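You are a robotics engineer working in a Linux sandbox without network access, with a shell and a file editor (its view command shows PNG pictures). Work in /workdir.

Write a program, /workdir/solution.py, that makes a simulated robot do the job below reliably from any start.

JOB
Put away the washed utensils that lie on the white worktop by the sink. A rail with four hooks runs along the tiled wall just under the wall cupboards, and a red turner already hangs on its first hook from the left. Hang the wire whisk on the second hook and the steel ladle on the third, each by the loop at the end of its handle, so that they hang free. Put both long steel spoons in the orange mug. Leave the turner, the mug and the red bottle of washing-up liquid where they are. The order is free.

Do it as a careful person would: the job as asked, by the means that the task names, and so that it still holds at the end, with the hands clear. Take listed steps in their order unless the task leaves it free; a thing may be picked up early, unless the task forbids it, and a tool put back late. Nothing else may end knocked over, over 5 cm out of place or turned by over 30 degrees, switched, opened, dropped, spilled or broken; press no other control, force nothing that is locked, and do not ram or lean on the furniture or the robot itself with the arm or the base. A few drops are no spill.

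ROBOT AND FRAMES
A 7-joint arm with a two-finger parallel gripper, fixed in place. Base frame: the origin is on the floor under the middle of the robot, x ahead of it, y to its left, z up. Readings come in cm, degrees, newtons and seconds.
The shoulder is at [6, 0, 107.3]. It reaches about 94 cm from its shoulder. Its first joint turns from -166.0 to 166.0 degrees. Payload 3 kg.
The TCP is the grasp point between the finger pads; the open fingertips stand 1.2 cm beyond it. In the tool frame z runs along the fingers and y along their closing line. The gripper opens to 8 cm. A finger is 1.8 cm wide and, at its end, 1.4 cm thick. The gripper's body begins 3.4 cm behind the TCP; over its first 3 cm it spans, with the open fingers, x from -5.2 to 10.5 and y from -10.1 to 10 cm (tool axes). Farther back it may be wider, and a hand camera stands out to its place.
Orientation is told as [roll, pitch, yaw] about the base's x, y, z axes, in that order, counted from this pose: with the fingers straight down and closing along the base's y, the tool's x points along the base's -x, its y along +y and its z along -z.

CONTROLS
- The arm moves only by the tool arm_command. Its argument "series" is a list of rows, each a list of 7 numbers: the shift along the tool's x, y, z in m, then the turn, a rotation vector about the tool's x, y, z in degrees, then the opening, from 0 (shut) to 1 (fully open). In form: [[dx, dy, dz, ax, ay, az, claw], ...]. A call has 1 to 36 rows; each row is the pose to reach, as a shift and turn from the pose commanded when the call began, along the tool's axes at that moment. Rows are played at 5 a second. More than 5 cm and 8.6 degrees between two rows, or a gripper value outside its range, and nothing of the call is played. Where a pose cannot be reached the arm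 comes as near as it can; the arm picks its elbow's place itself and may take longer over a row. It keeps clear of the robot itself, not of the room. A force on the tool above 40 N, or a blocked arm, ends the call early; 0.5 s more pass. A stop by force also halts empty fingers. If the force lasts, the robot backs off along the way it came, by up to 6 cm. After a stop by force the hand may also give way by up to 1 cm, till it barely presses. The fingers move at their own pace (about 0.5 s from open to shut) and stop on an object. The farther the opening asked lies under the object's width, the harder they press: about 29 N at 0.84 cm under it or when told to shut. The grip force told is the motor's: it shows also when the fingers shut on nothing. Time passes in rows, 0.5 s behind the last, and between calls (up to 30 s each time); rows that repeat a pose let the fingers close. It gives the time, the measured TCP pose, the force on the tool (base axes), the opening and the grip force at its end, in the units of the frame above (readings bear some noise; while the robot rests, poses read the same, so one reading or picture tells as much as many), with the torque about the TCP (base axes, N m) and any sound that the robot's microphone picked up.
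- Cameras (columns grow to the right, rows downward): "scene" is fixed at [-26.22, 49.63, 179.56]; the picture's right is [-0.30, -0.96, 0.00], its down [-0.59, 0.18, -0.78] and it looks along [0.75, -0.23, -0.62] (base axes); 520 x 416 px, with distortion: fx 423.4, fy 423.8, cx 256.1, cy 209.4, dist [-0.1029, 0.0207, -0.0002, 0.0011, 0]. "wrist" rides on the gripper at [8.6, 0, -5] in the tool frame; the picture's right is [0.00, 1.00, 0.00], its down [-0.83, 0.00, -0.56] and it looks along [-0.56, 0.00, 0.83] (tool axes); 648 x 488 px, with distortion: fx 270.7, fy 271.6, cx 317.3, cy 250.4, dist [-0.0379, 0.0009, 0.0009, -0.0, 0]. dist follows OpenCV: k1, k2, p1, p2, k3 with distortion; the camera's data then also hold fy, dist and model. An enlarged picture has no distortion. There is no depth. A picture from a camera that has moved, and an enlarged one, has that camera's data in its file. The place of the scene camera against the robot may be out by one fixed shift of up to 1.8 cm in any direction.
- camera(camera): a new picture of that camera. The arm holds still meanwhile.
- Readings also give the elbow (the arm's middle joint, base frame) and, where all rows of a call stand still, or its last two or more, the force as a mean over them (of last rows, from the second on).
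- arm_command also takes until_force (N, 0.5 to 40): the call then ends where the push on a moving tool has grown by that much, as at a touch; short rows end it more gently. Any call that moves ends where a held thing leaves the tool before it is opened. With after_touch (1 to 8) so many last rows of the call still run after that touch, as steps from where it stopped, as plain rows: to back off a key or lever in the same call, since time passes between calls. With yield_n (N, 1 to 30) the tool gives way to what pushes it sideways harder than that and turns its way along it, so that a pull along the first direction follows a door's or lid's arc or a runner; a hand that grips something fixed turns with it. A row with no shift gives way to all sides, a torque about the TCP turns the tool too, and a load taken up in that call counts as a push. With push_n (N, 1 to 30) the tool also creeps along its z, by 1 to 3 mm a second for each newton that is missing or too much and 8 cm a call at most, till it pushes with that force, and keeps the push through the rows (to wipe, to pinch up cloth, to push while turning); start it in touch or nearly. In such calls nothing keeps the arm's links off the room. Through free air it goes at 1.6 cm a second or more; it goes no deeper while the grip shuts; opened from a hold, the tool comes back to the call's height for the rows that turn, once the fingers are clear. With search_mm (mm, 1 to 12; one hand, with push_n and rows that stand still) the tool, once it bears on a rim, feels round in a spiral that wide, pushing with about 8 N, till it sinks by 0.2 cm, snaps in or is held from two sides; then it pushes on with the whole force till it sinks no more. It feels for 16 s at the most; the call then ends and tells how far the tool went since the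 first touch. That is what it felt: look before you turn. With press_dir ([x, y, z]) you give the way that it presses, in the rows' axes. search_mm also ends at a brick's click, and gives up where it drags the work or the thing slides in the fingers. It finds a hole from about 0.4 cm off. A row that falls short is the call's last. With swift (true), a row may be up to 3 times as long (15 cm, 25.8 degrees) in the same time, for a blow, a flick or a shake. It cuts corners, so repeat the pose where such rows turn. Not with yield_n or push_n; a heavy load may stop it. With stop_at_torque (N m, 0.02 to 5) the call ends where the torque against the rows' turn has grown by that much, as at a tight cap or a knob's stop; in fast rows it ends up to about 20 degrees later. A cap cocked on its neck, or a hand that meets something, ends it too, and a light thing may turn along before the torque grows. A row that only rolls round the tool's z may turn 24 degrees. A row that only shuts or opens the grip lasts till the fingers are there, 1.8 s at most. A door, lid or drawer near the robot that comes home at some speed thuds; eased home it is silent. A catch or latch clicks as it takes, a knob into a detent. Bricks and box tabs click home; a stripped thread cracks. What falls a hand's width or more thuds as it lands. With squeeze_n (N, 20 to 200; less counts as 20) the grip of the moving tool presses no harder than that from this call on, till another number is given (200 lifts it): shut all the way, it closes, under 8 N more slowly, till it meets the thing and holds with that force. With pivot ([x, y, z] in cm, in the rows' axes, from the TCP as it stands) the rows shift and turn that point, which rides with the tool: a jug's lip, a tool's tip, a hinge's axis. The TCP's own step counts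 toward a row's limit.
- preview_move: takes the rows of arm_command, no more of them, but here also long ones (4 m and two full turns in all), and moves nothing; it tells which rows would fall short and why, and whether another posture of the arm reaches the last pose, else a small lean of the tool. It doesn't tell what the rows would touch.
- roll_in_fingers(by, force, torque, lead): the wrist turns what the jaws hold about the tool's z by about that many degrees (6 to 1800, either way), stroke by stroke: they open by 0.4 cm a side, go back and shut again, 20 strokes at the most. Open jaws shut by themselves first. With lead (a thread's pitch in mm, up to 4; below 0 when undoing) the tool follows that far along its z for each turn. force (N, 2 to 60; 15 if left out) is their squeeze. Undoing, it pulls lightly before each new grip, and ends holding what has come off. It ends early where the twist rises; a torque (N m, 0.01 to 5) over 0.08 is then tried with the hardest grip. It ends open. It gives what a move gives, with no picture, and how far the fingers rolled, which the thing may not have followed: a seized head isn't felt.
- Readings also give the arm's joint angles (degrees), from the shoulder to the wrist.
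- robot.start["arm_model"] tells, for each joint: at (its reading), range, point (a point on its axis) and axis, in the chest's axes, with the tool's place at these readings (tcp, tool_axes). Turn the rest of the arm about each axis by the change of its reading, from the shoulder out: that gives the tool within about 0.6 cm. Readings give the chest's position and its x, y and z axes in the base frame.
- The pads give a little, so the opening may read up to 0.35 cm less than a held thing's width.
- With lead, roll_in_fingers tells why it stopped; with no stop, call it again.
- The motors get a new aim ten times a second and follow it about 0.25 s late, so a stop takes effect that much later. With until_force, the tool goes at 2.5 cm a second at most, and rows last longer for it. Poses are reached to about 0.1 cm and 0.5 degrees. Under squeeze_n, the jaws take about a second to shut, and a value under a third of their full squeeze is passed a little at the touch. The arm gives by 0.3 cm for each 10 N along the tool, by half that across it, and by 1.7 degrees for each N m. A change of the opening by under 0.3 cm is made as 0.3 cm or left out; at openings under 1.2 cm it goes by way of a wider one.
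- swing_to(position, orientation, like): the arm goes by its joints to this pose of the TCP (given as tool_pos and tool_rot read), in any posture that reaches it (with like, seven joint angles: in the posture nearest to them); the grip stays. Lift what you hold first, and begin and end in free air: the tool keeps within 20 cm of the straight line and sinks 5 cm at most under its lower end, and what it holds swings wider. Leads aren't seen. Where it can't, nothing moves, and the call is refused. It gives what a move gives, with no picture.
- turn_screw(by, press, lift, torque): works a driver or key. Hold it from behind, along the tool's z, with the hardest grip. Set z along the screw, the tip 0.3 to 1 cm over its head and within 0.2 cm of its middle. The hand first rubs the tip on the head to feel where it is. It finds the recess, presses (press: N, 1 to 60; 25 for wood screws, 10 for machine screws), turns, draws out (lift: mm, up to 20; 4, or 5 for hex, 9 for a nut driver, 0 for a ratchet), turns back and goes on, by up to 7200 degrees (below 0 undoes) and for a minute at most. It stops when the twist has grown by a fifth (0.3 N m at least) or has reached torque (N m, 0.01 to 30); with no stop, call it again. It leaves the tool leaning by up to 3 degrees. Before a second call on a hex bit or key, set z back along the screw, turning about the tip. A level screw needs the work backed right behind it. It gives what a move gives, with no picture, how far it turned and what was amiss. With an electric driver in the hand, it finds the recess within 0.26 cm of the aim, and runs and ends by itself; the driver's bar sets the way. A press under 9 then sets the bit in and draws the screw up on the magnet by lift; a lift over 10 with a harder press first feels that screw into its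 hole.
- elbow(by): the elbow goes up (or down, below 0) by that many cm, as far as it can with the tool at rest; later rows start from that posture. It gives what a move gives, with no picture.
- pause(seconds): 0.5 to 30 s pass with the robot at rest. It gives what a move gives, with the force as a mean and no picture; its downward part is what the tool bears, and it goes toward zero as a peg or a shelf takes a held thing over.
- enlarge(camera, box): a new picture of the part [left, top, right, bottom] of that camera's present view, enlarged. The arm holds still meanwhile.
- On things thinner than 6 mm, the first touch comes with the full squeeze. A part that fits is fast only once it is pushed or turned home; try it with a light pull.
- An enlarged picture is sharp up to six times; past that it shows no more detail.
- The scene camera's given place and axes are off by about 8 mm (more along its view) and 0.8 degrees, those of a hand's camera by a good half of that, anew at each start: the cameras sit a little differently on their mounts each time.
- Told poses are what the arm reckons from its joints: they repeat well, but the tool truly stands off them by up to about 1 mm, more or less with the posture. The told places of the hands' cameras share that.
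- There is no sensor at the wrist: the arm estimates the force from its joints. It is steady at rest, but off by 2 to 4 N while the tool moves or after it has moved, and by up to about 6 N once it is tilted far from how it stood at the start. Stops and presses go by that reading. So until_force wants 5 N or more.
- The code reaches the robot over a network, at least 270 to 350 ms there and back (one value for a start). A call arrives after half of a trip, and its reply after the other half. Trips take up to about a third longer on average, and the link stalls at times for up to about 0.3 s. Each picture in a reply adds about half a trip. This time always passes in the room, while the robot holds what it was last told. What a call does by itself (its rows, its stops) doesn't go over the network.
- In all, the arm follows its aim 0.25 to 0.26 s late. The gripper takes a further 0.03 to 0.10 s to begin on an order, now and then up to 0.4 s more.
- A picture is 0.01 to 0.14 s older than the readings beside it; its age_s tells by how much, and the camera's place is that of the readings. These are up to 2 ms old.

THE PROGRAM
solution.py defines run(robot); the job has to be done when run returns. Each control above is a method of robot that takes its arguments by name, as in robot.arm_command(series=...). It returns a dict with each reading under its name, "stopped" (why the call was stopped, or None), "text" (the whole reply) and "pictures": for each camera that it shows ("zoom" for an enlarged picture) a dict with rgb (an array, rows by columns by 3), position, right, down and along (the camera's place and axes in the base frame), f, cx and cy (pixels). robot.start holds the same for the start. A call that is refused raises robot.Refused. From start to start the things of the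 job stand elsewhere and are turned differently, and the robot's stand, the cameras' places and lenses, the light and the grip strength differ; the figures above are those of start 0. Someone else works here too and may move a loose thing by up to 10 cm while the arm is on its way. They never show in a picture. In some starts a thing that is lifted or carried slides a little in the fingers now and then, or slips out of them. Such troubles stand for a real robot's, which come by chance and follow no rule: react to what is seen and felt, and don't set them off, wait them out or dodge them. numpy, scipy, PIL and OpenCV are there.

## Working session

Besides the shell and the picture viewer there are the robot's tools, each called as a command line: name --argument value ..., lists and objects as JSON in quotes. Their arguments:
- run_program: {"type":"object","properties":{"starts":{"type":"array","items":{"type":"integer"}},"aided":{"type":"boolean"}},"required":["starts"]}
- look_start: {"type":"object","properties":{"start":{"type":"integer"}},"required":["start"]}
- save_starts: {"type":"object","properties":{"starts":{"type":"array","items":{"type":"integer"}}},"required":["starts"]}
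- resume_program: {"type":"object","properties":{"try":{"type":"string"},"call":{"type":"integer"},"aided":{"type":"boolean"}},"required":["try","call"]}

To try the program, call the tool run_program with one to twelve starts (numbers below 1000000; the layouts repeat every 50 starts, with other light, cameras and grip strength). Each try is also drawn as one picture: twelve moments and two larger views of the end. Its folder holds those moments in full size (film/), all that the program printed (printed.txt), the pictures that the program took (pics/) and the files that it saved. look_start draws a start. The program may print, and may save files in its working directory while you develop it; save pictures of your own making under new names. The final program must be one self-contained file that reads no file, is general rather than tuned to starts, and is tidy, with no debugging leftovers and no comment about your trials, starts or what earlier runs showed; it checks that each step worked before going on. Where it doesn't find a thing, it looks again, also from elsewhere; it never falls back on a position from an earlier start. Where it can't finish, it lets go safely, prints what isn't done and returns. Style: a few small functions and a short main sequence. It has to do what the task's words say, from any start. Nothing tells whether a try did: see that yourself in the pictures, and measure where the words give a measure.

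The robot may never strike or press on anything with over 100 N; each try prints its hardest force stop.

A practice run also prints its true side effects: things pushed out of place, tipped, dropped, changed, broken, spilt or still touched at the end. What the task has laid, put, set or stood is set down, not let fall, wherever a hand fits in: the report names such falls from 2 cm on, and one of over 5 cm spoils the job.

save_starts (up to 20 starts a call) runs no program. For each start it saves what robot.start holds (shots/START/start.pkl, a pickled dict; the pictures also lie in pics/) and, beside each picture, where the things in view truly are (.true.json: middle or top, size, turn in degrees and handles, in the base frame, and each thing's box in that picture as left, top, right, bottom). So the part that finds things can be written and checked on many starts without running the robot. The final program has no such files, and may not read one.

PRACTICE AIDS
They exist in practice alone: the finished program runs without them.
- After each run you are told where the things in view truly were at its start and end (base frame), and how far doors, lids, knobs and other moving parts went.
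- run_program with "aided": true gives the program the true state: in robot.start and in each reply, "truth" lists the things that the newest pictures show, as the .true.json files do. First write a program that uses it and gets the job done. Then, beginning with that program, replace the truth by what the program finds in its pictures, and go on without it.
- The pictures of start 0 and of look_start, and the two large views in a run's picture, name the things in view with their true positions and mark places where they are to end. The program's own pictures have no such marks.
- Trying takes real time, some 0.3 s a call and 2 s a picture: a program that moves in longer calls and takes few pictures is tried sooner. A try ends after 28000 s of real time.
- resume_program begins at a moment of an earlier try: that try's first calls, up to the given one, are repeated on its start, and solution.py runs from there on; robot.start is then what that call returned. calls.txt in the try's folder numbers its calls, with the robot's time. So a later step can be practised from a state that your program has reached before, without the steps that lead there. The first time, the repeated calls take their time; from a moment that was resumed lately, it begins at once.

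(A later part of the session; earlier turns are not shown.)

```bash
cd /workdir && ls && wc -l src/*.py && cat src/a_geometry.py src/b_model.py src/c_arm.py
```

```text
build.sh
dev
logs.sh
pics
runs
shots
solution.py
src
start0
v
   73 src/a_geometry.py
   99 src/b_model.py
  236 src/c_arm.py
  176 src/d_view.py
   38 src/e_kitchen.py
   72 src/f_things.py
   50 src/g_survey.py
  148 src/h_pick.py
  140 src/i_hang.py
 1032 total
"""Hang the whisk and the ladle on their hooks and stand both long spoons in the mug.

Lengths are in cm, angles in degrees and poses are 4 x 4 matrices.  Once the kitchen has been found in the
pictures, all is reckoned in its frame: x towards the wall, y to the left along it, z up from the floor, with
the origin under the second hook.
"""
import contextlib
import copy
import itertools

import cv2
import numpy as np
from scipy import ndimage
from scipy.optimize import least_squares, minimize
from scipy.spatial.transform import Rotation

X, Y, Z = np.eye(3)
RANDOM = np.random.default_rng(0)


class Failed(Exception):
    """A step did not work."""


# ---------------------------------------------------------------- geometry

def unit(v):
    return np.asarray(v, float) / np.linalg.norm(v, axis=-1, keepdims=True)


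def pose(position=(0, 0, 0), axes=np.eye(3)):
    T = np.eye(4)
    T[:3, :3], T[:3, 3] = axes, position
    return T


def turn(axis, angle):
    return pose(axes=Rotation.from_rotvec(np.asarray(axis, float) * angle, degrees=True).as_matrix())


def nudge(six):
    """The pose made of a shift and a rotation vector."""
    return pose(six[:3]) @ turn(six[3:], 1)


def as_six(T):
    return np.r_[T[:3, 3], Rotation.from_matrix(T[:3, :3]).as_rotvec(degrees=True)]


def between(A, B):
    """Pose B as seen from pose A."""
    return np.linalg.solve(A, B)


def carry(T, points):
    return np.asarray(points, float) @ T[:3, :3].T + T[:3, 3]


def carry_balls(T, balls):
    return np.c_[carry(T, balls[:, :3]), balls[:, 3]]


def ball_row(first, last, count):
    """Balls (x, y, z, radius) evenly spaced from one to another."""
    return np.linspace(first, last, count)


def glide(A, B, step, swivel):
    """Poses after A up to B, at most so many cm and degrees apart."""
    six = as_six(between(A, B))
    count = int(max(np.linalg.norm(six[:3]) / step, np.linalg.norm(six[3:]) / swivel)) + 1
    return [A @ nudge(six * (k + 1) / count) for k in range(count)]


# ---------------------------------------------------------------- the arm and the kitchen as bodies

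LINKS = [(0, 0, 0), (0, 0, -90), (0, 31.6, 90), (8.25, 0, 90), (-8.25, 38.4, -90), (0, 0, 90), (8.8, 0, 90)]
SENSE, ZERO = np.array([1, 1, 1, -1, 1, -1, 1]), np.array([0, 0, 0, 0, 0, 180, 180])
LOWEST, HIGHEST = np.array([-160, -95, -160, 33, -160, -29, -206]), np.array([160, 95, 160, 166, 160, 157, 116])
SHOULDER, WRIST_TO_TCP = np.array([6, 0, 107.3]), 20.7
FINGERS_DOWN = np.diag([-1.0, 1, -1])
ARM_BALLS = {2: [(0, 0, -18, 6.2), (0, 0, -10, 6.2), (4, 2, -4, 6.2), (8.25, 5, 0, 6)],
             3: [(0, 0, 5, 6), (-4, 4, 1, 6.2), (-8.25, 10, 0, 6.2)],
             4: [(0, 0, -22, 6), (0, 4, -18, 5), (0, 8, -13, 3.8), (0, 9, -8, 3.8), (0, 8.3, 0, 5.2), (0, 4, 0, 5.4)],
             5: [(0, 0, 0.8, 5.2), (8.8, 4.3, 0, 5.3), (8.8, -1.5, 0, 4.8)]}
HAND_BALLS = np.vstack([ball_row((0, -8.3, z, 2.1), (0, 8.3, z, 2.1), 9) for z in (-5.2, -8.2)]
                       + [[(0, 0, -13.5, 5), (0, 7.5, -12, 2.8), (0, -7.5, -12, 2.8), (-3.8, 0, -6.4, 2.9),
                           (5.5, 0, -8, 1.4), (9.4, 0, -6.2, 2.4)]])
STAND_BALLS = np.vstack([ball_row((4, 0, 80, 11), (6, 0, 107, 10), 4), ball_row((-16, 17, 76, 4), (-16, 17, 150, 4), 14),
                         ball_row((-13, 10, 155, 9), (-13, 26, 155, 9), 3)])

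WORKTOP = 91.0
FRONT, RIGHT_END, WALL = -56.5, -92.0, 5.5
SINK = (-47.0, 3.0, -6.5, 46.5)
FURNITURE = np.array([                                 # boxes: lowest corner, highest corner
    [(FRONT, -300, 0), (99, 300, WORKTOP)],
    [(FRONT - 4, -300, 0), (99, 300, 86)],             # handles of the floor units
    [(WALL, -300, 0), (99, 300, 300)],
    [(-27.8, -300, 151.5), (99, 300, 300)],            # wall cupboards
    [(-32.5, -300, 155), (99, 300, 300)],              # their handles
    [(1.2, -30, 146), (99, 20, 150)],                  # rail
    [(-22.5, 18, 110), (3, 23, 128.5)],                # tap
    [(-5, 10, 91), (3, 26, 112)],
    [(-22, 32, 91), (99, 300, 128)],                   # second tap and soap
    [(-60, 50, 91), (99, 300, 135)],                   # things beyond the sink
    [(-1.5, 8.3, 119), (2, 11.7, 144)],                # turner
    [(-2, 6, 110), (2, 14, 120)],
    [(-6, -42, 91), (2, -34, 113)],                    # bottle
    [(-25.2, -67.3, 91), (99, -44.7, 115)],            # waste dryer
    [(-27, -60, 110), (-24, -52, 115)],
    [(-25, -91, 91), (99, -69.5, 132.5)],              # water purifier
    [(-38, -91, 116), (99, -69.5, 132.5)],
    [(-37.5, -88.5, 91), (99, -71.5, 93.3)],           # its tray
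    [(-60, -300, 0), (99, -93, 104)],                  # things on the next table
    [(-30, -300, 0), (99, -91, 150)]])


def link_poses(base, joints):
    """For n postures, the poses of the seven links and of the tool: n x 8 x 4 x 4."""
    angles = np.radians(np.atleast_2d(joints) * SENSE + ZERO)
    T, poses = base @ pose(SHOULDER), []
    for (length, offset, twist), c, s in zip(LINKS, np.cos(angles.T), np.sin(angles.T)):
        ct, st = np.cos(np.radians(twist)), np.sin(np.radians(twist))
        step = np.tile([[0, 0, 0, length], [0, 0, -st, -st * offset], [0, 0, ct, ct * offset], [0, 0, 0, 1]], (len(c), 1, 1))
        step[:, :3, :2] = np.array([[c, -s], [s * ct, c * ct], [s * st, c * st]]).transpose(2, 0, 1)
        T = T @ step
        poses.append(T)
    return np.stack(poses + [T @ pose(WRIST_TO_TCP * Z)], 1)


def solve_joints(base, goal, seeds, rounds=40):
    """The postures near the seeds that bring the tool to the goal, and which of them do."""
    joints = np.array(np.atleast_2d(seeds), float)
    for _ in range(rounds):
        links = link_poses(base, joints)
        tool = links[:, 7]
        miss = np.c_[(goal[:3, 3] - tool[:, :3, 3]) / 30,
                     Rotation.from_matrix(goal[:3, :3] @ tool[:, :3, :3].transpose(0, 2, 1)).as_rotvec()]
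        there = np.abs(miss).max(1) < 0.002
        if there.all():
            break
        axes = links[:, :7, :3, 2] * SENSE[:, None]
        J = np.concatenate([np.cross(axes, tool[:, None, :3, 3] - links[:, :7, :3, 3]) / 30, axes], 2)
        J[((joints <= LOWEST) | (joints >= HIGHEST)) & (RANDOM.random(joints.shape) < 0.7)] = 0
        step = (J @ np.linalg.solve(J.transpose(0, 2, 1) @ J + 0.001 * np.eye(6), miss[..., None]))[..., 0]
        step *= 0.5 / np.maximum(np.abs(step).max(1, keepdims=True), 0.5)
        joints = np.clip(joints + np.degrees(step), LOWEST, HIGHEST)
    return joints, there


def placed(poses, balls):
    """Balls that ride on each of n poses: n x balls x 4."""
    balls = np.asarray(balls, float)
    centres = balls[:, :3] @ poses[:, :3, :3].transpose(0, 2, 1) + poses[:, None, :3, 3]
    return np.concatenate([centres, np.broadcast_to(balls[:, 3:], centres.shape[:2] + (1,))], 2)


def gap_to_boxes(balls, boxes):
    outside = np.maximum(boxes[:, 0] - balls[..., None, :3], balls[..., None, :3] - boxes[:, 1])
    distance = np.linalg.norm(np.maximum(outside, 0), axis=-1) + np.minimum(outside.max(-1), 0)
    return (distance - balls[..., 3:]).min((-1, -2), initial=99)


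def gap_to_balls(balls, others):
    distance = np.linalg.norm(balls[..., :, None, :3] - others[..., None, :, :3], axis=-1)
    return (distance - balls[..., :, None, 3] - others[..., None, :, 3]).min((-1, -2), initial=99)


def finger_balls(opening):
    return np.array([(x, side * (opening / 2 + y), z, r) for side in (-1, 1)
                     for x, y, z, r in ((0.3, 0.7, 0.5, 0.7), (-0.3, 0.7, 0.5, 0.7), (0, 0.7, -0.5, 0.9), (0, 1.7, -2.2, 1.2))])


# ---------------------------------------------------------------- moving

NO_BALLS = np.zeros((0, 4))
MOST_ELBOW_LEAN = 0.55                                 # the sine of it; farther out the robot picks postures of its own
OVER_THINGS = WORKTOP + 9                              # between places the hand keeps above all that lies about


def connect(ends, free):
    """A chain of postures between two, by two random trees that grow together."""
    trees = [[[end]] for end in ends]
    for attempt in range(1500):
        sample = ends[0] + RANDOM.random() * (ends[1] - ends[0]) + RANDOM.normal(0, min(8 + attempt / 3, 60), 7)
        sample, reached = np.clip(sample, LOWEST, HIGHEST), []
        for tree in trees:
            branch = min(tree, key=lambda way: np.linalg.norm(way[-1] - sample))
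            nearer = branch[-1] + 20 * unit(sample - branch[-1] + 1e-9)
            if free(branch[-1], sample):
                tree.append(branch + [sample])
                reached.append(tree[-1])
            elif free(branch[-1], nearer):
                tree.append(branch + [nearer])
        if len(reached) == 2:
            return reached[0] + reached[1][-2::-1]
    raise Failed("no free way for the arm")


def shortened(way, free):
    """The chain of postures, with its corners left out or pulled in as far as there is room."""
    for _ in range(30 * len(way)):
        k = RANDOM.integers(1, len(way) - 1)
        corner = way[k] + RANDOM.random(7) ** 2 * ((way[k - 1] + way[k + 1]) / 2 - way[k])
        if len(way) > 3 and free(way[k - 1], way[k + 1]):
            del way[k]
        elif free(way[k - 1], corner, way[k + 1]):
            way[k] = corner
    return way


class Arm:
    """The robot, with what is known of the room round it."""

    def __init__(self, robot):
        self.robot = robot
        self.base = np.eye(4)                          # the robot's place in the kitchen
        self.mount = np.eye(4)                         # the hand camera's true place, seen from its told one
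        self.clutter = {}                              # balls round each loose thing, by name
        self.load = NO_BALLS                           # balls round the held thing, in the tool's frame
        self.refused = []                              # postures that the robot would not go to
        self.reading = robot.start
        self.told = self.measured()                    # the pose last commanded, in the robot's frame
        self.opening = min(8.0, self.width)

    def measured(self):
        axes = Rotation.from_euler("xyz", self.reading["tool_rot"], degrees=True).as_matrix() @ FINGERS_DOWN
        return pose(self.reading["tool_pos"], axes)

    tool = property(lambda self: self.base @ self.measured())
    aim = property(lambda self: self.base @ self.told)
    joints = property(lambda self: np.array(self.reading["joint angles"], float))
    width = property(lambda self: self.reading["gripper_width"])

    @contextlib.contextmanager
    def allowing(self, name):
        """For a while, let the hand come to the named thing."""
        balls = self.clutter.pop(name)
        try:
            yield
        finally:
            self.clutter[name] = balls

    def gap(self, balls, boxes=FURNITURE):
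        """For n sets of balls, the room that each leaves."""
        around = np.vstack([carry_balls(self.base, STAND_BALLS[4:]), *self.clutter.values()])
        return np.minimum(gap_to_boxes(balls, boxes), gap_to_balls(balls, around))

    def hand_room(self, tools, opening=None):
        """For n poses of the tool, the room round the hand and its load.  Only the fingers may touch the worktop."""
        fingers = np.vstack([finger_balls(self.opening if opening is None else opening), self.load])
        return np.minimum(self.gap(placed(tools, HAND_BALLS)), self.gap(placed(tools, fingers), FURNITURE[2:]) + 0.3)

    def room(self, joints, opening=None, above=0):
        """For n postures, the room round the arm, its hand and its load; the last two also keep above a height."""
        links = link_poses(self.base, joints)
        limbs = {k: placed(links[:, k], balls) for k, balls in ARM_BALLS.items()}
        hand, load = placed(links[:, 7], np.vstack([HAND_BALLS, finger_balls(self.opening)])), placed(links[:, 7], self.load)
        trunk = np.concatenate([limbs[2], placed(np.tile(self.base, (len(links), 1, 1)), STAND_BALLS[:4])], 1)
        return np.min([self.hand_room(links[:, 7], opening), self.gap(np.concatenate([*limbs.values()], 1)) - 1,
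                       gap_to_balls(np.concatenate([limbs[5], hand], 1), trunk) - 1,
                       gap_to_balls(load, np.concatenate([trunk, limbs[3], limbs[4]], 1)),
                       np.concatenate([hand, load], 1).dot([0, 0, 1, -1]).min(1) - above,
                       60 * (MOST_ELBOW_LEAN - np.abs(links[:, 3, 2, 2])),
                       *[np.abs(joints - posture).max(1) / 4 - 2 for posture in self.refused]], 0)

    def ranked(self, tools, costs, opening=None):
        """The numbers of those poses that are free and within reach, the cheapest and most comfortable first."""
        tools = np.array(tools)
        wrist = tools[:, :3, 3] - WRIST_TO_TCP * tools[:, :3, 2] - carry(self.base, SHOULDER)
        reach = np.hypot((wrist * tools[:, :3, 2]).sum(1), np.linalg.norm(np.cross(wrist, tools[:, :3, 2]), axis=1) - LINKS[6][0])
        room = self.hand_room(tools, opening)
        costs = costs + 2 * np.exp(-np.maximum(room, 0)) + np.exp((np.minimum(reach, 72) - 70) / 2)
        return [k for k in np.argsort(costs) if room[k] > 0.4 and reach[k] < 70.8]

    def plan(self, ways, opening=None):
        """Of the ways, which come best first, an early one that the arm follows with ease: its number and first posture."""
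        options = []
        for number, way in enumerate(ways):
            if options and len(options) > 4 * (min(options)[0] - 1):
                break
            poses = [T for A, B in zip(way, way[1:]) for T in glide(A, B, 3, 10)]
            if self.hand_room(np.array([way[0], *poses]), opening).min() > 0.3:
                starts = self.postures(way[0])
                paths = self.follow(starts[self.room(starts, opening) > 0.3][:12], poses)
                rooms = np.array([self.room(path, opening).min() for path in paths])
                costs = [self.strain(path).max() + np.abs(path[0] - self.joints).mean() / 100 for path in paths] + np.exp(-rooms)
                if (rooms > 0.3).any():
                    best = np.argmin(costs + 99 * (rooms <= 0.3))
                    options.append((costs[best] + len(options) / 10, number, paths[best][0]))
        if not options:
            raise Failed("the arm can't get there")
        note("planned", len(options), *min(options))
        return min(options)[1:]

    def postures(self, goal, count=60):
        """Postures that put the tool at the goal, the handiest first."""
        seeds = RANDOM.uniform(LOWEST, HIGHEST, (count, 7))
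        reach = carry(np.linalg.inv(self.base), goal[:3, 3]) - SHOULDER
        seeds[:, :3] = RANDOM.normal((np.degrees(np.arctan2(reach[1], reach[0])), 10, 0), (35, 30, 45), (count, 3))
        seeds[0] = self.joints
        joints, there = solve_joints(self.base, goal, np.clip(seeds, LOWEST, HIGHEST))
        joints = joints[there]
        return joints[np.argsort(self.strain(joints) + np.abs(joints - self.joints).mean(1) / 100)]

    def strain(self, joints):
        """How near postures are to the joints' limits, to a straight wrist and to a dropped elbow."""
        slack = np.minimum(joints - LOWEST, HIGHEST - joints)
        elbow = link_poses(self.base, joints)[:, 3, 2, 3]
        return np.exp(-slack / 8).sum(1) + np.exp(-(joints[:, 5] / 12) ** 2) / 2 + (140 - elbow) / 25

    def follow(self, starts, poses):
        """The postures that the arm passes through along the poses, from each of the starts from which it can."""
        paths = starts[:, None]
        for goal in poses:
            joints, there = solve_joints(self.base, goal, paths[:, -1], 12)
            paths = np.hstack([paths, joints[:, None]])[there & (np.abs(joints - paths[:, -1]).max(1) < 30)]
        return paths

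    def route(self, goal):
        """Postures on a free way from the present one to the goal."""
        ends = np.array([self.joints, goal])
        at_ends = self.room(ends, above=OVER_THINGS)

        def free(*corners):
            line = np.vstack([np.linspace(a, b, int(np.abs(b - a).max() / 2) + 2) for a, b in zip(corners, corners[1:])])
            from_ends = np.abs(line[:, None] - ends).max(2)
            return (self.room(line, above=OVER_THINGS) > np.minimum(3, (at_ends - 0.3 + from_ends / 12).min(1))).all()

        return ends if free(*ends) else shortened(connect(ends, free), free)

    def swing(self, start, goal):
        """Go straight in the joints, in steps that are the shorter the less room there is; tells whether the arm did."""
        line = np.linspace(start, goal, 9)
        tools = link_poses(np.eye(4), line)[:, 7]
        places = tools[:, :3, 3]
        bulge = np.linalg.norm(places - np.linspace(places[0], places[-1], 9), axis=1).max()
        if np.abs(goal - start).max() > max(22, 4 * self.room(line).min()) or bulge > 6 or places[:, 2].min() < places[[0, -1], 2].min() - 2:
            return self.swing(start, line[4]) and self.swing(line[4], goal)
        with contextlib.suppress(self.robot.Refused):
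            angles = Rotation.from_matrix(tools[-1, :3, :3] @ FINGERS_DOWN).as_euler("xyz", degrees=True)
            self.reading = self.robot.swing_to(position=places[-1].tolist(), orientation=angles.tolist(), like=goal.tolist())
            self.arrived(tools[-1])
            if np.abs(self.joints - goal)[3:].max() < 8:
                return True
        note("refused", start, goal, self.joints)
        self.refused.append(goal)
        return False

    def arrived(self, told, may_stop=False):
        off = as_six(between(told, self.measured()))
        short = np.linalg.norm(off[:3]) > 0.8 or np.linalg.norm(off[3:]) > 4
        self.told = self.measured() if self.reading["stopped"] or short else told
        if (self.reading["stopped"] or short) and not may_stop:
            raise Failed(f"the arm stopped: {self.reading['stopped'] or 'short of its aim'}")

    def travel(self, goal):
        for _ in range(4):
            way = self.route(goal)
            if all(self.swing(start, end) for start, end in zip(way, way[1:])):
                return
        raise Failed("the arm refuses to go there")

    def move(self, *poses, step=4.0, swivel=8.0, openings=(), **options):
        """Take the tool through the poses in straight lines, then the fingers through the openings."""
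        rows = [(T, self.opening) for A, B in zip((self.aim, *poses), poses) for T in glide(A, B, step, swivel)]
        rows += [(poses[-1] if poses else self.aim, opening) for opening in openings]
        self.opening = rows[-1][1]
        for k in range(0, len(rows), 36):
            series = [[*(as_six(between(self.aim, T)) / (100, 100, 100, 1, 1, 1)), opening / 8] for T, opening in rows[k:k + 36]]
            self.reading = self.robot.arm_command(series=np.array(series).tolist(), **options)
            self.arrived(between(self.base, rows[k:k + 36][-1][0]), "until_force" in options)
            if self.reading["stopped"]:
                break

    def look(self, points=None, margin=1.0):
        """A picture from the hand camera, enlarged round the points if any are given."""
        if points is None:
            return View(self, self.robot.camera(camera="wrist")["pictures"]["wrist"])
        start = self.robot.start["pictures"]["wrist"]
        size = np.array(start["rgb"].shape[1::-1])
        seen = carry(np.linalg.inv(self.tool @ self.lens), np.atleast_2d(points))
        pixels = start["f"] * seen[:, :2] / seen[:, 2:] + (start["cx"], start["cy"])
        half = np.ptp(pixels, axis=0) / 2 + margin * start["f"] / seen[:, 2].min()
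        half = size * np.clip((half / size).max(), 1 / 12, 0.499)
        middle = np.clip((pixels.max(0) + pixels.min(0)) / 2, half, size - half)
        box = np.r_[middle - half, middle + half].round().astype(int).tolist()
        return View(self, self.robot.enlarge(camera="wrist", box=box)["pictures"]["zoom"])

    @property
    def lens(self):
        """The hand camera's pose in the tool's frame."""
        start = self.robot.start
        axes = Rotation.from_euler("xyz", start["tool_rot"], degrees=True).as_matrix() @ FINGERS_DOWN
        return between(pose(start["tool_pos"], axes), camera_pose(start["pictures"]["wrist"])) @ self.mount

    def face(self, target, eyes, rolls=range(0, 360, 30)):
        """Go where the hand camera looks at the target from the first of the eyes that it can get to."""
        for eye in eyes:
            along = unit(np.subtract(target, eye))
            right = unit(np.cross(along, Z + 0.01 * X))
            upright = pose(eye, np.c_[right, np.cross(along, right), along])
            joints = np.vstack([self.postures(upright @ turn(Z, roll) @ turn(X, -12) @ np.linalg.inv(self.lens), 8) for roll in rolls])
            joints = joints[self.room(joints, above=OVER_THINGS) > 2]
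            if len(joints):
                return self.travel(joints[np.argmin(self.strain(joints) + np.abs(joints - self.joints).mean(1) / 25)])
        raise Failed("no free place to look from")
```

```bash
cd /workdir && cat src/d_view.py src/e_kitchen.py
```

```text
# ---------------------------------------------------------------- seeing

def camera_pose(picture):
    axes = np.column_stack([picture[k] for k in ("right", "down", "along")])
    return pose(picture["position"], Rotation.from_matrix(axes).as_matrix())


class View:
    """A picture from the hand camera, without distortion and with the hand itself masked out."""

    def __init__(self, arm, picture):
        self.arm, self.told, self.tool, self.cache = arm, camera_pose(picture), arm.measured(), {}
        self.riding = False
        self.focal = np.array([picture["f"], picture.get("fy", picture["f"])])
        self.centre = np.array([picture["cx"], picture["cy"]])
        self.rgb = np.ascontiguousarray(picture["rgb"])
        if "dist" in picture:
            K = np.r_[np.c_[np.diag(self.focal), self.centre], [Z]]
            self.rgb = cv2.undistort(self.rgb, K, np.array(picture["dist"], float))
        self.shade = np.log(self.rgb.mean(2, dtype=np.float32) + 12)
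        self.mask = np.ones(self.shade.shape, np.uint8)
        self.hide(carry_balls(arm.tool, np.vstack([finger_balls(arm.width), ball_row((0, -9, -5, 2), (0, 9, -5, 2), 19)])))

    @property
    def pose(self):
        return (np.linalg.inv(self.tool) if self.riding else self.arm.base) @ self.told @ self.arm.mount

    def in_hand(self):
        """The same view in the tool's frame, for what the hand holds."""
        twin = copy.copy(self)
        twin.riding = True
        return twin

    def in_colour(self):
        """The same view with orange for dark."""
        twin, logs = copy.copy(self), np.log(self.rgb.astype(np.float32) + 12)
        twin.shade, twin.cache = (logs[..., 2] - logs[..., 0]) / 2, {}
        return twin

    def hide(self, balls):
        """Leave out what these balls cover."""
        self.mask, self.cache = self.mask.copy(), {}
        for pixel, depth, radius in zip(*self.project(balls[:, :3]), balls[:, 3]):
            if depth > 1:
                cv2.circle(self.mask, tuple(pixel.astype(int)), int((radius + 0.5) * self.focal[0] / depth), 0, -1)

    def project(self, points):
        """Pixels and depths of points."""
        seen = carry(np.linalg.inv(self.pose), points)
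        return self.focal * seen[..., :2] / np.maximum(seen[..., 2:], 0.01) + self.centre, seen[..., 2]

    def sample(self, image, points):
        """What an image that goes with this view holds at a 2-D array of points; 0 out of view."""
        pixels = np.clip(self.project(points)[0], -9, 9999).astype(np.float32)
        return cv2.remap(image, pixels, None, cv2.INTER_LINEAR)

    def shows(self, points):
        """The share of the points that are in view."""
        return self.sample(self.mask, np.reshape(points, (1, -1, 3))).mean()

    def slopes(self, blur):
        """The gradient of the brightness less its soft part, which shadows make, measured against the contrast nearby."""
        if blur not in self.cache:
            sharp = self.shade - ndimage.gaussian_filter(self.shade, 2.5 * blur)
            slope = np.dstack([ndimage.gaussian_filter(sharp, blur, order) for order in ((0, 1), (1, 0))]) * blur * 1.5
            nearby = np.sqrt(ndimage.gaussian_filter((slope ** 2).sum(2), 3 * blur))
            self.cache[blur] = slope * (self.mask / (nearby + 0.012))[..., None]
        return self.cache[blur]

    def flat_slopes(self, grid):
        """The direction of the brightness's gradient on a level grid."""
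        slope = np.dstack([ndimage.gaussian_filter(self.sample(self.shade, grid), 0.8, order) for order in ((1, 0), (0, 1))])
        return slope * cv2.erode(self.sample(self.mask, grid), np.ones((5, 5)))[..., None] / (np.linalg.norm(slope, axis=2, keepdims=True) + 0.025)

    def edge_fit(self, outline, poses, blur, flipped, slack):
        """How well each point of an outline lies on an edge, give or take so many blurs, for each of n poses: n x points.

        A row of an outline is a point on a rod's axis, the rod's direction, and its radius, whose sign picks the
        side.  The thing should be darker than its ground; the reverse counts by the factor 'flipped'."""
        seen = (np.linalg.inv(self.pose) @ poses).astype(np.float32)
        axes, outline = seen[:, :3, :3].transpose(0, 2, 1), outline.astype(np.float32)
        points = outline[:, :3] @ axes + seen[:, None, :3, 3]
        across = np.cross(outline[:, 3:6] @ axes, points)
        across /= np.linalg.norm(across, axis=2, keepdims=True) + 1e-6
        points += across * outline[:, 6:]
        pixels = self.focal * points[..., :2] / np.maximum(points[..., 2:], 0.01) + self.centre
        outward = across[..., :2] * np.sign(outline[:, 6:]) / (np.linalg.norm(across[..., :2], axis=2, keepdims=True) + 1e-6)
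        pixels, best = np.clip(pixels, -999, 9999).astype(np.float32), -9
        for k in np.linspace(-slack, slack, 2 * int(np.ceil(slack / 2)) + 1).tolist():
            slope = cv2.remap(self.slopes(blur), pixels + k * blur * outward, None, cv2.INTER_LINEAR)
            rise = slope[..., 0] * outward[..., 0] + slope[..., 1] * outward[..., 1]
            skew = np.abs(slope[..., 0] * outward[..., 1] - slope[..., 1] * outward[..., 0])
            best = np.maximum(best, (np.maximum(rise, -flipped * rise) - skew) * (1 - (k / (slack + 2)) ** 2))
        return best


def edge(*corners, spacing=0.4):
    """The outline of an edge through the corners, with the darker side on its right as seen from above."""
    return rod(*[(*corner, 1e-4) for corner in corners], spacing=spacing, sides=(1,))


def rod(*corners, spacing=0.4, sides=(1, -1)):
    """The outline of a round rod through the corners (x, y, z, radius)."""
    corners = np.array(corners, float)
    run = np.r_[0, np.cumsum(np.linalg.norm(np.diff(corners[:, :3], axis=0), axis=1))]
    knots = np.linspace(0, run[-1], int(run[-1] / spacing) + 2)
    line = np.column_stack([np.interp(knots, run, column) for column in corners.T])
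    middle, direction = (line[1:] + line[:-1]) / 2, unit(np.diff(line[:, :3], axis=0))
    return np.vstack([np.c_[middle[:, :3], direction, side * middle[:, 3]] for side in sides])


def moved(T, outline):
    return np.c_[carry(T, outline[:, :3]), outline[:, 3:6] @ T[:3, :3].T, outline[:, 6]]


def arc(radius_x, radius_y, first=360, last=0, count=17):
    angles = np.radians(np.linspace(first, last, count))
    return np.c_[radius_x * np.cos(angles), radius_y * np.sin(angles), np.zeros(count)]


def match(views, outline, poses, blur, flipped=0.5, slack=0):
    return np.mean([view.edge_fit(outline, poses, blur, flipped, slack).mean(1) for view in views], 0)


def nudges(sixes):
    poses = np.tile(np.eye(4), (len(sixes), 1, 1))
    poses[:, :3, 3], poses[:, :3, :3] = sixes[:, :3], Rotation.from_rotvec(sixes[:, 3:], degrees=True).as_matrix()
    return poses


def fit(views, outline, start, spread, blur=1.1, flipped=0.5, tries=4):
    """The pose near the start, spread by so much along and about its own axes, at which an outline matches best."""
    spread, found = np.asarray(spread, float), []
    pixels = [views[0].project(carry(start @ T, outline[::5, :3]))[0] for T in nudges(RANDOM.normal(0, spread, (20, 6)))]
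    widest = np.clip(2 * np.median(np.linalg.norm(np.std(pixels, 0), axis=1)) / blur, 2, 16)
    for attempt in range(tries):
        mean, scatter = RANDOM.normal(0, 0.5 * (attempt > 0), 6), np.eye(6)
        for slack in [*np.geomspace(widest, 2, int(np.log2(widest)))[attempt % 2:], 0]:
            for _ in range(6):
                draws = np.vstack([mean, RANDOM.multivariate_normal(mean, scatter, 120)])
                scores = match(views, outline, start @ nudges(draws * spread), blur, flipped, slack) - 0.002 * (draws ** 2).sum(1)
                best = draws[np.argsort(-scores)[:15]]
                scatter = 0.15 * scatter + (best - mean).T @ (best - mean) / len(best)
                mean = best.mean(0)
            scatter = 4 * scatter + 0.002 * np.eye(6)
        found.append((start @ nudge(best[0] * spread), scores.max()))
    return max(found, key=lambda one: one[1])


def flat_grid(corners, height, cell):
    xs, ys = (np.arange(low, high, cell) for low, high in zip(*corners))
    return np.stack(np.meshgrid(xs, ys, [height], indexing="ij"), -1)[:, :, 0]


def search(slopes, grid, outline, yaws, count):
    """The likeliest poses of a flat outline, given the slopes of the brightness on a level grid."""
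    cell = grid[1, 0, 0] - grid[0, 0, 0]
    reach = int(np.linalg.norm(outline[:, :2], axis=1).max() / cell + np.abs(outline[:, 6]).max() / cell) + 2
    best, best_yaw = np.zeros(grid.shape[:2]), np.zeros(grid.shape[:2])
    for yaw in yaws:
        turned = moved(turn(Z, yaw), outline)
        outward = np.cross(Z, turned[:, 3:6])
        cells = ((turned[:, :3] + outward * outline[:, 6:]) / cell).round().astype(int) + reach
        stencil = np.zeros((2 * reach + 1, 2 * reach + 1, 3), np.float32)
        stencil[cells[:, 0], cells[:, 1]] = outward * np.sign(outline[:, 6:])
        scores = sum(cv2.filter2D(slopes[..., k], -1, stencil[..., k], borderType=cv2.BORDER_CONSTANT) for k in (0, 1))
        scores /= np.count_nonzero(stencil.any(2))
        best_yaw[scores > best] = yaw
        best = np.maximum(best, scores)
    found = []
    for _ in range(count):
        j, i = cv2.minMaxLoc(best)[3]
        found.append(pose(grid[i, j]) @ turn(Z, best_yaw[i, j]))
        cv2.circle(best, (j, i), 8, 0, -1)
    return found


# ---------------------------------------------------------------- the camera's seat and the kitchen's place

PAD = np.array([(0.865, 4.15, 0.92), (0.865, 4.92, 0.92), (0.865, 4.94, -0.6), (0.865, 4.83, -0.6), (-0.865, 4.83, -0.6), (-0.865, 4, -0.6)])
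PADS_OUTLINE = np.vstack([edge(*PAD, spacing=0.06), edge(*PAD[::-1] * (1, -1, 1), spacing=0.06)])
KITCHEN_OUTLINE = np.vstack([
    edge((FRONT, 60, WORKTOP), (FRONT, RIGHT_END, WORKTOP), (-26, RIGHT_END, WORKTOP), spacing=2),
    edge(*[(SINK[i], SINK[j], WORKTOP + 0.1) for i, j in ((1, 2), (0, 2), (0, 3), (1, 3))], spacing=1.5),
    edge((-24.5, -67, WORKTOP), (-24.5, -45, WORKTOP), spacing=1.5),
    edge((-37.3, -86, WORKTOP), (-37.3, -74, WORKTOP), spacing=1.5)])


def calibrate(arm, views):
    """Find how the hand camera truly sits, from where it sees the pads of the open fingers."""
    views = [view.in_hand() for view in views]
    for view in views:
        view.mask, view.cache = np.ones_like(view.mask), {}
    along = pose(axes=arm.lens[:3, :3])
    pads, _ = fit(views, moved(np.linalg.inv(along), PADS_OUTLINE), along, (0.35, 0.35, 0.5, 0, 0, 0.6), flipped=0)
    arm.mount = arm.mount @ between(arm.lens, along @ between(pads, arm.lens))


def find_kitchen(views):
    """The kitchen's pose in the robot's frame, by the edges of the worktop and of the sink, and how well they match."""
    grid = flat_grid(((-20, -130), (130, 130)), WORKTOP, 1)
    slopes = sum(view.flat_slopes(grid) for view in views)
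    middle = pose((-45, -20, WORKTOP))
    guesses = search(slopes, grid, moved(np.linalg.inv(middle), KITCHEN_OUTLINE), np.arange(-60, 150, 1.5), 6)
    return max((refine_kitchen(views, guess @ np.linalg.inv(middle)) for guess in guesses), key=lambda found: found[1])


def refine_kitchen(views, guess):
    middle = pose((-45, -20, 0))
    outline = KITCHEN_OUTLINE - np.r_[middle[:3, 3], np.zeros(4)]
    found, score = fit(views, outline, guess @ middle, (0.8, 0.8, 0, 0, 0, 0.8), flipped=0, tries=1)
    return found @ np.linalg.inv(middle), score
```

```bash
cd /workdir && cat src/f_things.py src/g_survey.py
```

```text
# ---------------------------------------------------------------- the things

class Kind:
    """A kind of thing.  Its origin is at the end of its handle, and its x axis points out of that end."""

    def __init__(self, outline, balls, height, pitch, end=None, width=0.0):
        self.outline, self.balls = np.vstack(outline), np.vstack(balls)
        self.height, self.lying = WORKTOP + height, turn(Y, pitch)
        self.end, self.width = end and np.vstack(end), width     # the outline of what shows in the hand; the width where it is gripped
        self.opening = width + 1.8


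def strip(*corners, spacing=0.4):
    """The outline of a flat strip, given the corners of its left edge with x growing."""
    return np.vstack([edge(*corners, spacing=spacing), edge(*np.array(corners[::-1]) * (1, -1, 1), spacing=spacing)])


WHISK = Kind([rod((-11.3, 0, 0, 1.03), (-1, 0, 0, 1.03)), edge((-0.8, 0.9, 0), (-0.8, -0.9, 0), spacing=0.15),
              rod((-26.3, 0, 0, 2.35), (-24, 0, 0, 2.75), (-22, 0, 0, 2.55), (-20, 0, 0, 2.1), (-16, 0, 0, 1.15), (-12, 0, 0, 0.6), spacing=0.6)],
             [ball_row((-3, 0, 0, 1.1), (-16, 0, 0, 1.1), 8), ball_row((-19, 0, 0, 2), (-25, 0, 0, 3.2), 4)], 0.98, 4.1,
             [rod((-5, 0, 0, 1.04), (-1.1, 0, 0, 1.04), spacing=0.1),
              strip((-1.1, 1.04, 0), (-0.97, 1.02, 0), (-0.85, 0.92, 0), (-0.6, 0.5, 0), (-0.54, 0.2, 0), spacing=0.04)], 2.08)
WHISK_LOOP = np.vstack([rod((-0.6, 0, -0.43, 0.1), *np.c_[carry(turn(X, 90), arc(0.5, 0.5, -90, 90, 9)), np.full(9, 0.1)], (-0.6, 0, 0.43, 0.1), spacing=0.06),
                        rod((-6, 0, 0, 1.04), (-1.1, 0, 0, 1.04), spacing=0.12)])
LADLE_STRIP = [(-15, 0.565, 0.87), (-13, 0.6, 0.87), (-11, 0.645, 0.87), (-9, 0.695, 0.87), (-8.3, 0.72, 0.87)]
LADLE = Kind([strip((-22, 0.5, 1.1), (-17.4, 0.53, 0.9), *LADLE_STRIP, (-5, 0.83, 0.87), (-2.4, 0.96, 0.87), (0.3, 1.02, 0.87)),
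              edge((0.9, 0.9, 0.4), (0.9, -0.9, 0.4), spacing=0.15), rod((-27.8, 0, 5.1, 3.7), (-25.5, 0, 5.45, 4.1), spacing=0.2)],
             [ball_row((-3, 0, 0.9, 1), (-24, 0, 1.2, 1), 12), carry_balls(pose((-27, 0, 5.3)) @ turn(Y, 82), np.c_[arc(2.3, 2.3, count=7), np.full(7, 2.3)])], 1.6, -5.3,
             [strip(*LADLE_STRIP, spacing=0.1)], 1.17)
SPOON = Kind([strip((-15.8, 0.29, 0), (0, 0.46, 0), spacing=0.5), moved(pose((-18.35, 0, 0)), edge(*arc(2.58, 1.98, 345, 15), spacing=0.3)),
              edge((0, 0.46, 0), (0, -0.46, 0), spacing=0.15)],
             [ball_row((-0.4, 0, 0, 0.5), (-15.4, 0, 0, 0.5), 16), np.c_[arc(1.8, 1.2, count=9) - (18.35, 0, 0), np.full(9, 0.8)]], 0.3, 1.2,
             [strip((-3, 0.43, 0), (0, 0.46, 0), spacing=0.06), edge((0, 0.46, 0), (0, -0.46, 0), spacing=0.03)], 0.82)
MUG_HANDLE = np.array([(4.2, 0, -1.5, 0.55), (6.4, 0, -1.5, 0.55), (7.3, 0, -2.6, 0.55), (7.2, 0, -5, 0.55), (6, 0, -6.6, 0.55), (4.2, 0, -7, 0.55)])
MUG = Kind([rod(*np.c_[arc(3.82, 3.82, count=25), np.full(25, 0.2)]), rod((0, 0, -8, 3.9), (0, 0, -0.5, 4)), rod(*MUG_HANDLE, spacing=0.25)],
           [np.c_[arc(3.3, 3.3, count=13) - (0, 0, z), np.full(13, 1)] for z in (0.8, 2.8, 4.8, 6.8)] + [MUG_HANDLE + (0, 0, 0, 0.4)], 9.2, 0)
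SINK_BOX = [(SINK[0], SINK[2], 0), (SINK[1], SINK[3], 99)]
WORK_AREA = ((FRONT - 12, RIGHT_END - 6), (WALL - 1, 0))


def settle(views, kind, guess, spread=1.0, tries=4):
    """The pose near the guess in which a thing lies on the worktop, and how well it matches there."""
    middle = pose(kind.outline[:, :3].mean(0) * (1, 1, 0))
    level = pose((*guess[:2, 3], kind.height)) @ turn(Z, heading(guess[:3, 0]))
    found, score = fit(views, moved(between(middle, kind.lying), kind.outline), level @ middle, np.array([0.8, 0.4, 0, 0, 0, 2.5]) * spread, tries=tries)
    return found @ between(middle, kind.lying), score


def likeness(views, kind, place):
    """How well a thing in this pose agrees with the views; the weakest quarter of its outline counts most."""
    outline = kind.outline
    shown = sum(view.sample(view.mask, carry(place, outline[None, :, :3]))[0].astype(float) for view in views)
    scores = sum(view.edge_fit(outline, place[None], 1.1, 0.5, 1)[0] for view in views) / np.maximum(shown, 1)
    left = outline[:, 1] + outline[:, 3] * outline[:, 6] > 0
    quarters = 2 * left + (outline[:, 0] > np.median(outline[:, 0]))
    return (scores.mean() + min(scores[quarters == k].mean() for k in range(4))) / 2


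def spot(views, kind):
    """The pose in which a thing of this kind most likely lies on the worktop, and how well it matches."""
    grid = flat_grid(WORK_AREA, kind.height + np.median(carry(kind.lying, kind.outline[:, :3])[:, 2]), 0.35)
    bare = gap_to_boxes(np.dstack([grid, np.ones(grid.shape[:2])])[:, :, None], np.r_[FURNITURE[2:], [SINK_BOX]]) > 0
    bare &= (np.abs(grid[..., 0] - FRONT) > 1) & (grid[..., 1] > RIGHT_END + 1)
    found = [settle([view], kind, guess, 0.6, 1)[0] for view in views
             for guess in search(view.flat_slopes(grid) * bare[..., None], grid, kind.outline, range(0, 360, 3), 3)]
    return max(((place, likeness(views, kind, place)) for place in found), key=lambda one: one[1])


def heading(v):
    return np.degrees(np.arctan2(v[1], v[0]))


# ---------------------------------------------------------------- taking stock

KINDS = {"mug": MUG, "ladle": LADLE, "first spoon": SPOON, "second spoon": SPOON, "whisk": WHISK}
STATIONS = [(-22, -16), (-38, -24), (-38, -48), (-44, -68)]


def get_bearings(arm):
    """Find the kitchen, turning the hand on the spot until the worktop is in view."""
    views, found = [], []
    for swivel in (0, -70, -70, 210):
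        if swivel:
            arm.move(arm.aim @ turn(Z, swivel / 2), arm.aim @ turn(Z, swivel))
        views.append(arm.look())
        calibrate(arm, views)
        found.append(find_kitchen(views[-1:]))
        if found[-1][1] > 0.55:
            break
    kitchen, score = max(found, key=lambda one: one[1])
    if score < 0.4:
        raise Failed("the worktop is not in view")
    arm.base = np.linalg.inv(kitchen)


def look_down(arm, spot, height, aside=0 * X):
    """Go where the camera looks down at a spot on the worktop, from as nearly above it as the arm can."""
    spot = np.r_[spot[:2], WORKTOP]
    home = unit(np.r_[(carry(arm.base, SHOULDER) - spot)[:2], 0])
    arm.face(spot, [spot + aside + back * home + (height - back / 4) * Z for back in range(0, 40, 5)])


def survey(arm, names):
    """Look over the whole worktop, and give the poses of those of the named things that are seen to lie there."""
    views = []
    for station in STATIONS:
        look_down(arm, station, 42, (max(-12, -52 - station[0]), 3, 0))
        views.append(arm.look())
    calibrate(arm, views)
    arm.base = np.linalg.inv(refine_kitchen(views, np.eye(4))[0]) @ arm.base
    places = {}
    for name in sorted(names, key=list(KINDS).index):
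        kind = KINDS[name]
        place, score = spot([view.in_colour() for view in views] if kind is MUG else views, kind)
        arm.clutter.pop(name, None)
        if score > 0.4:
            places[name], arm.clutter[name] = place, carry_balls(place, kind.balls)
            for view in views:
                view.hide(arm.clutter[name])
    return places
```

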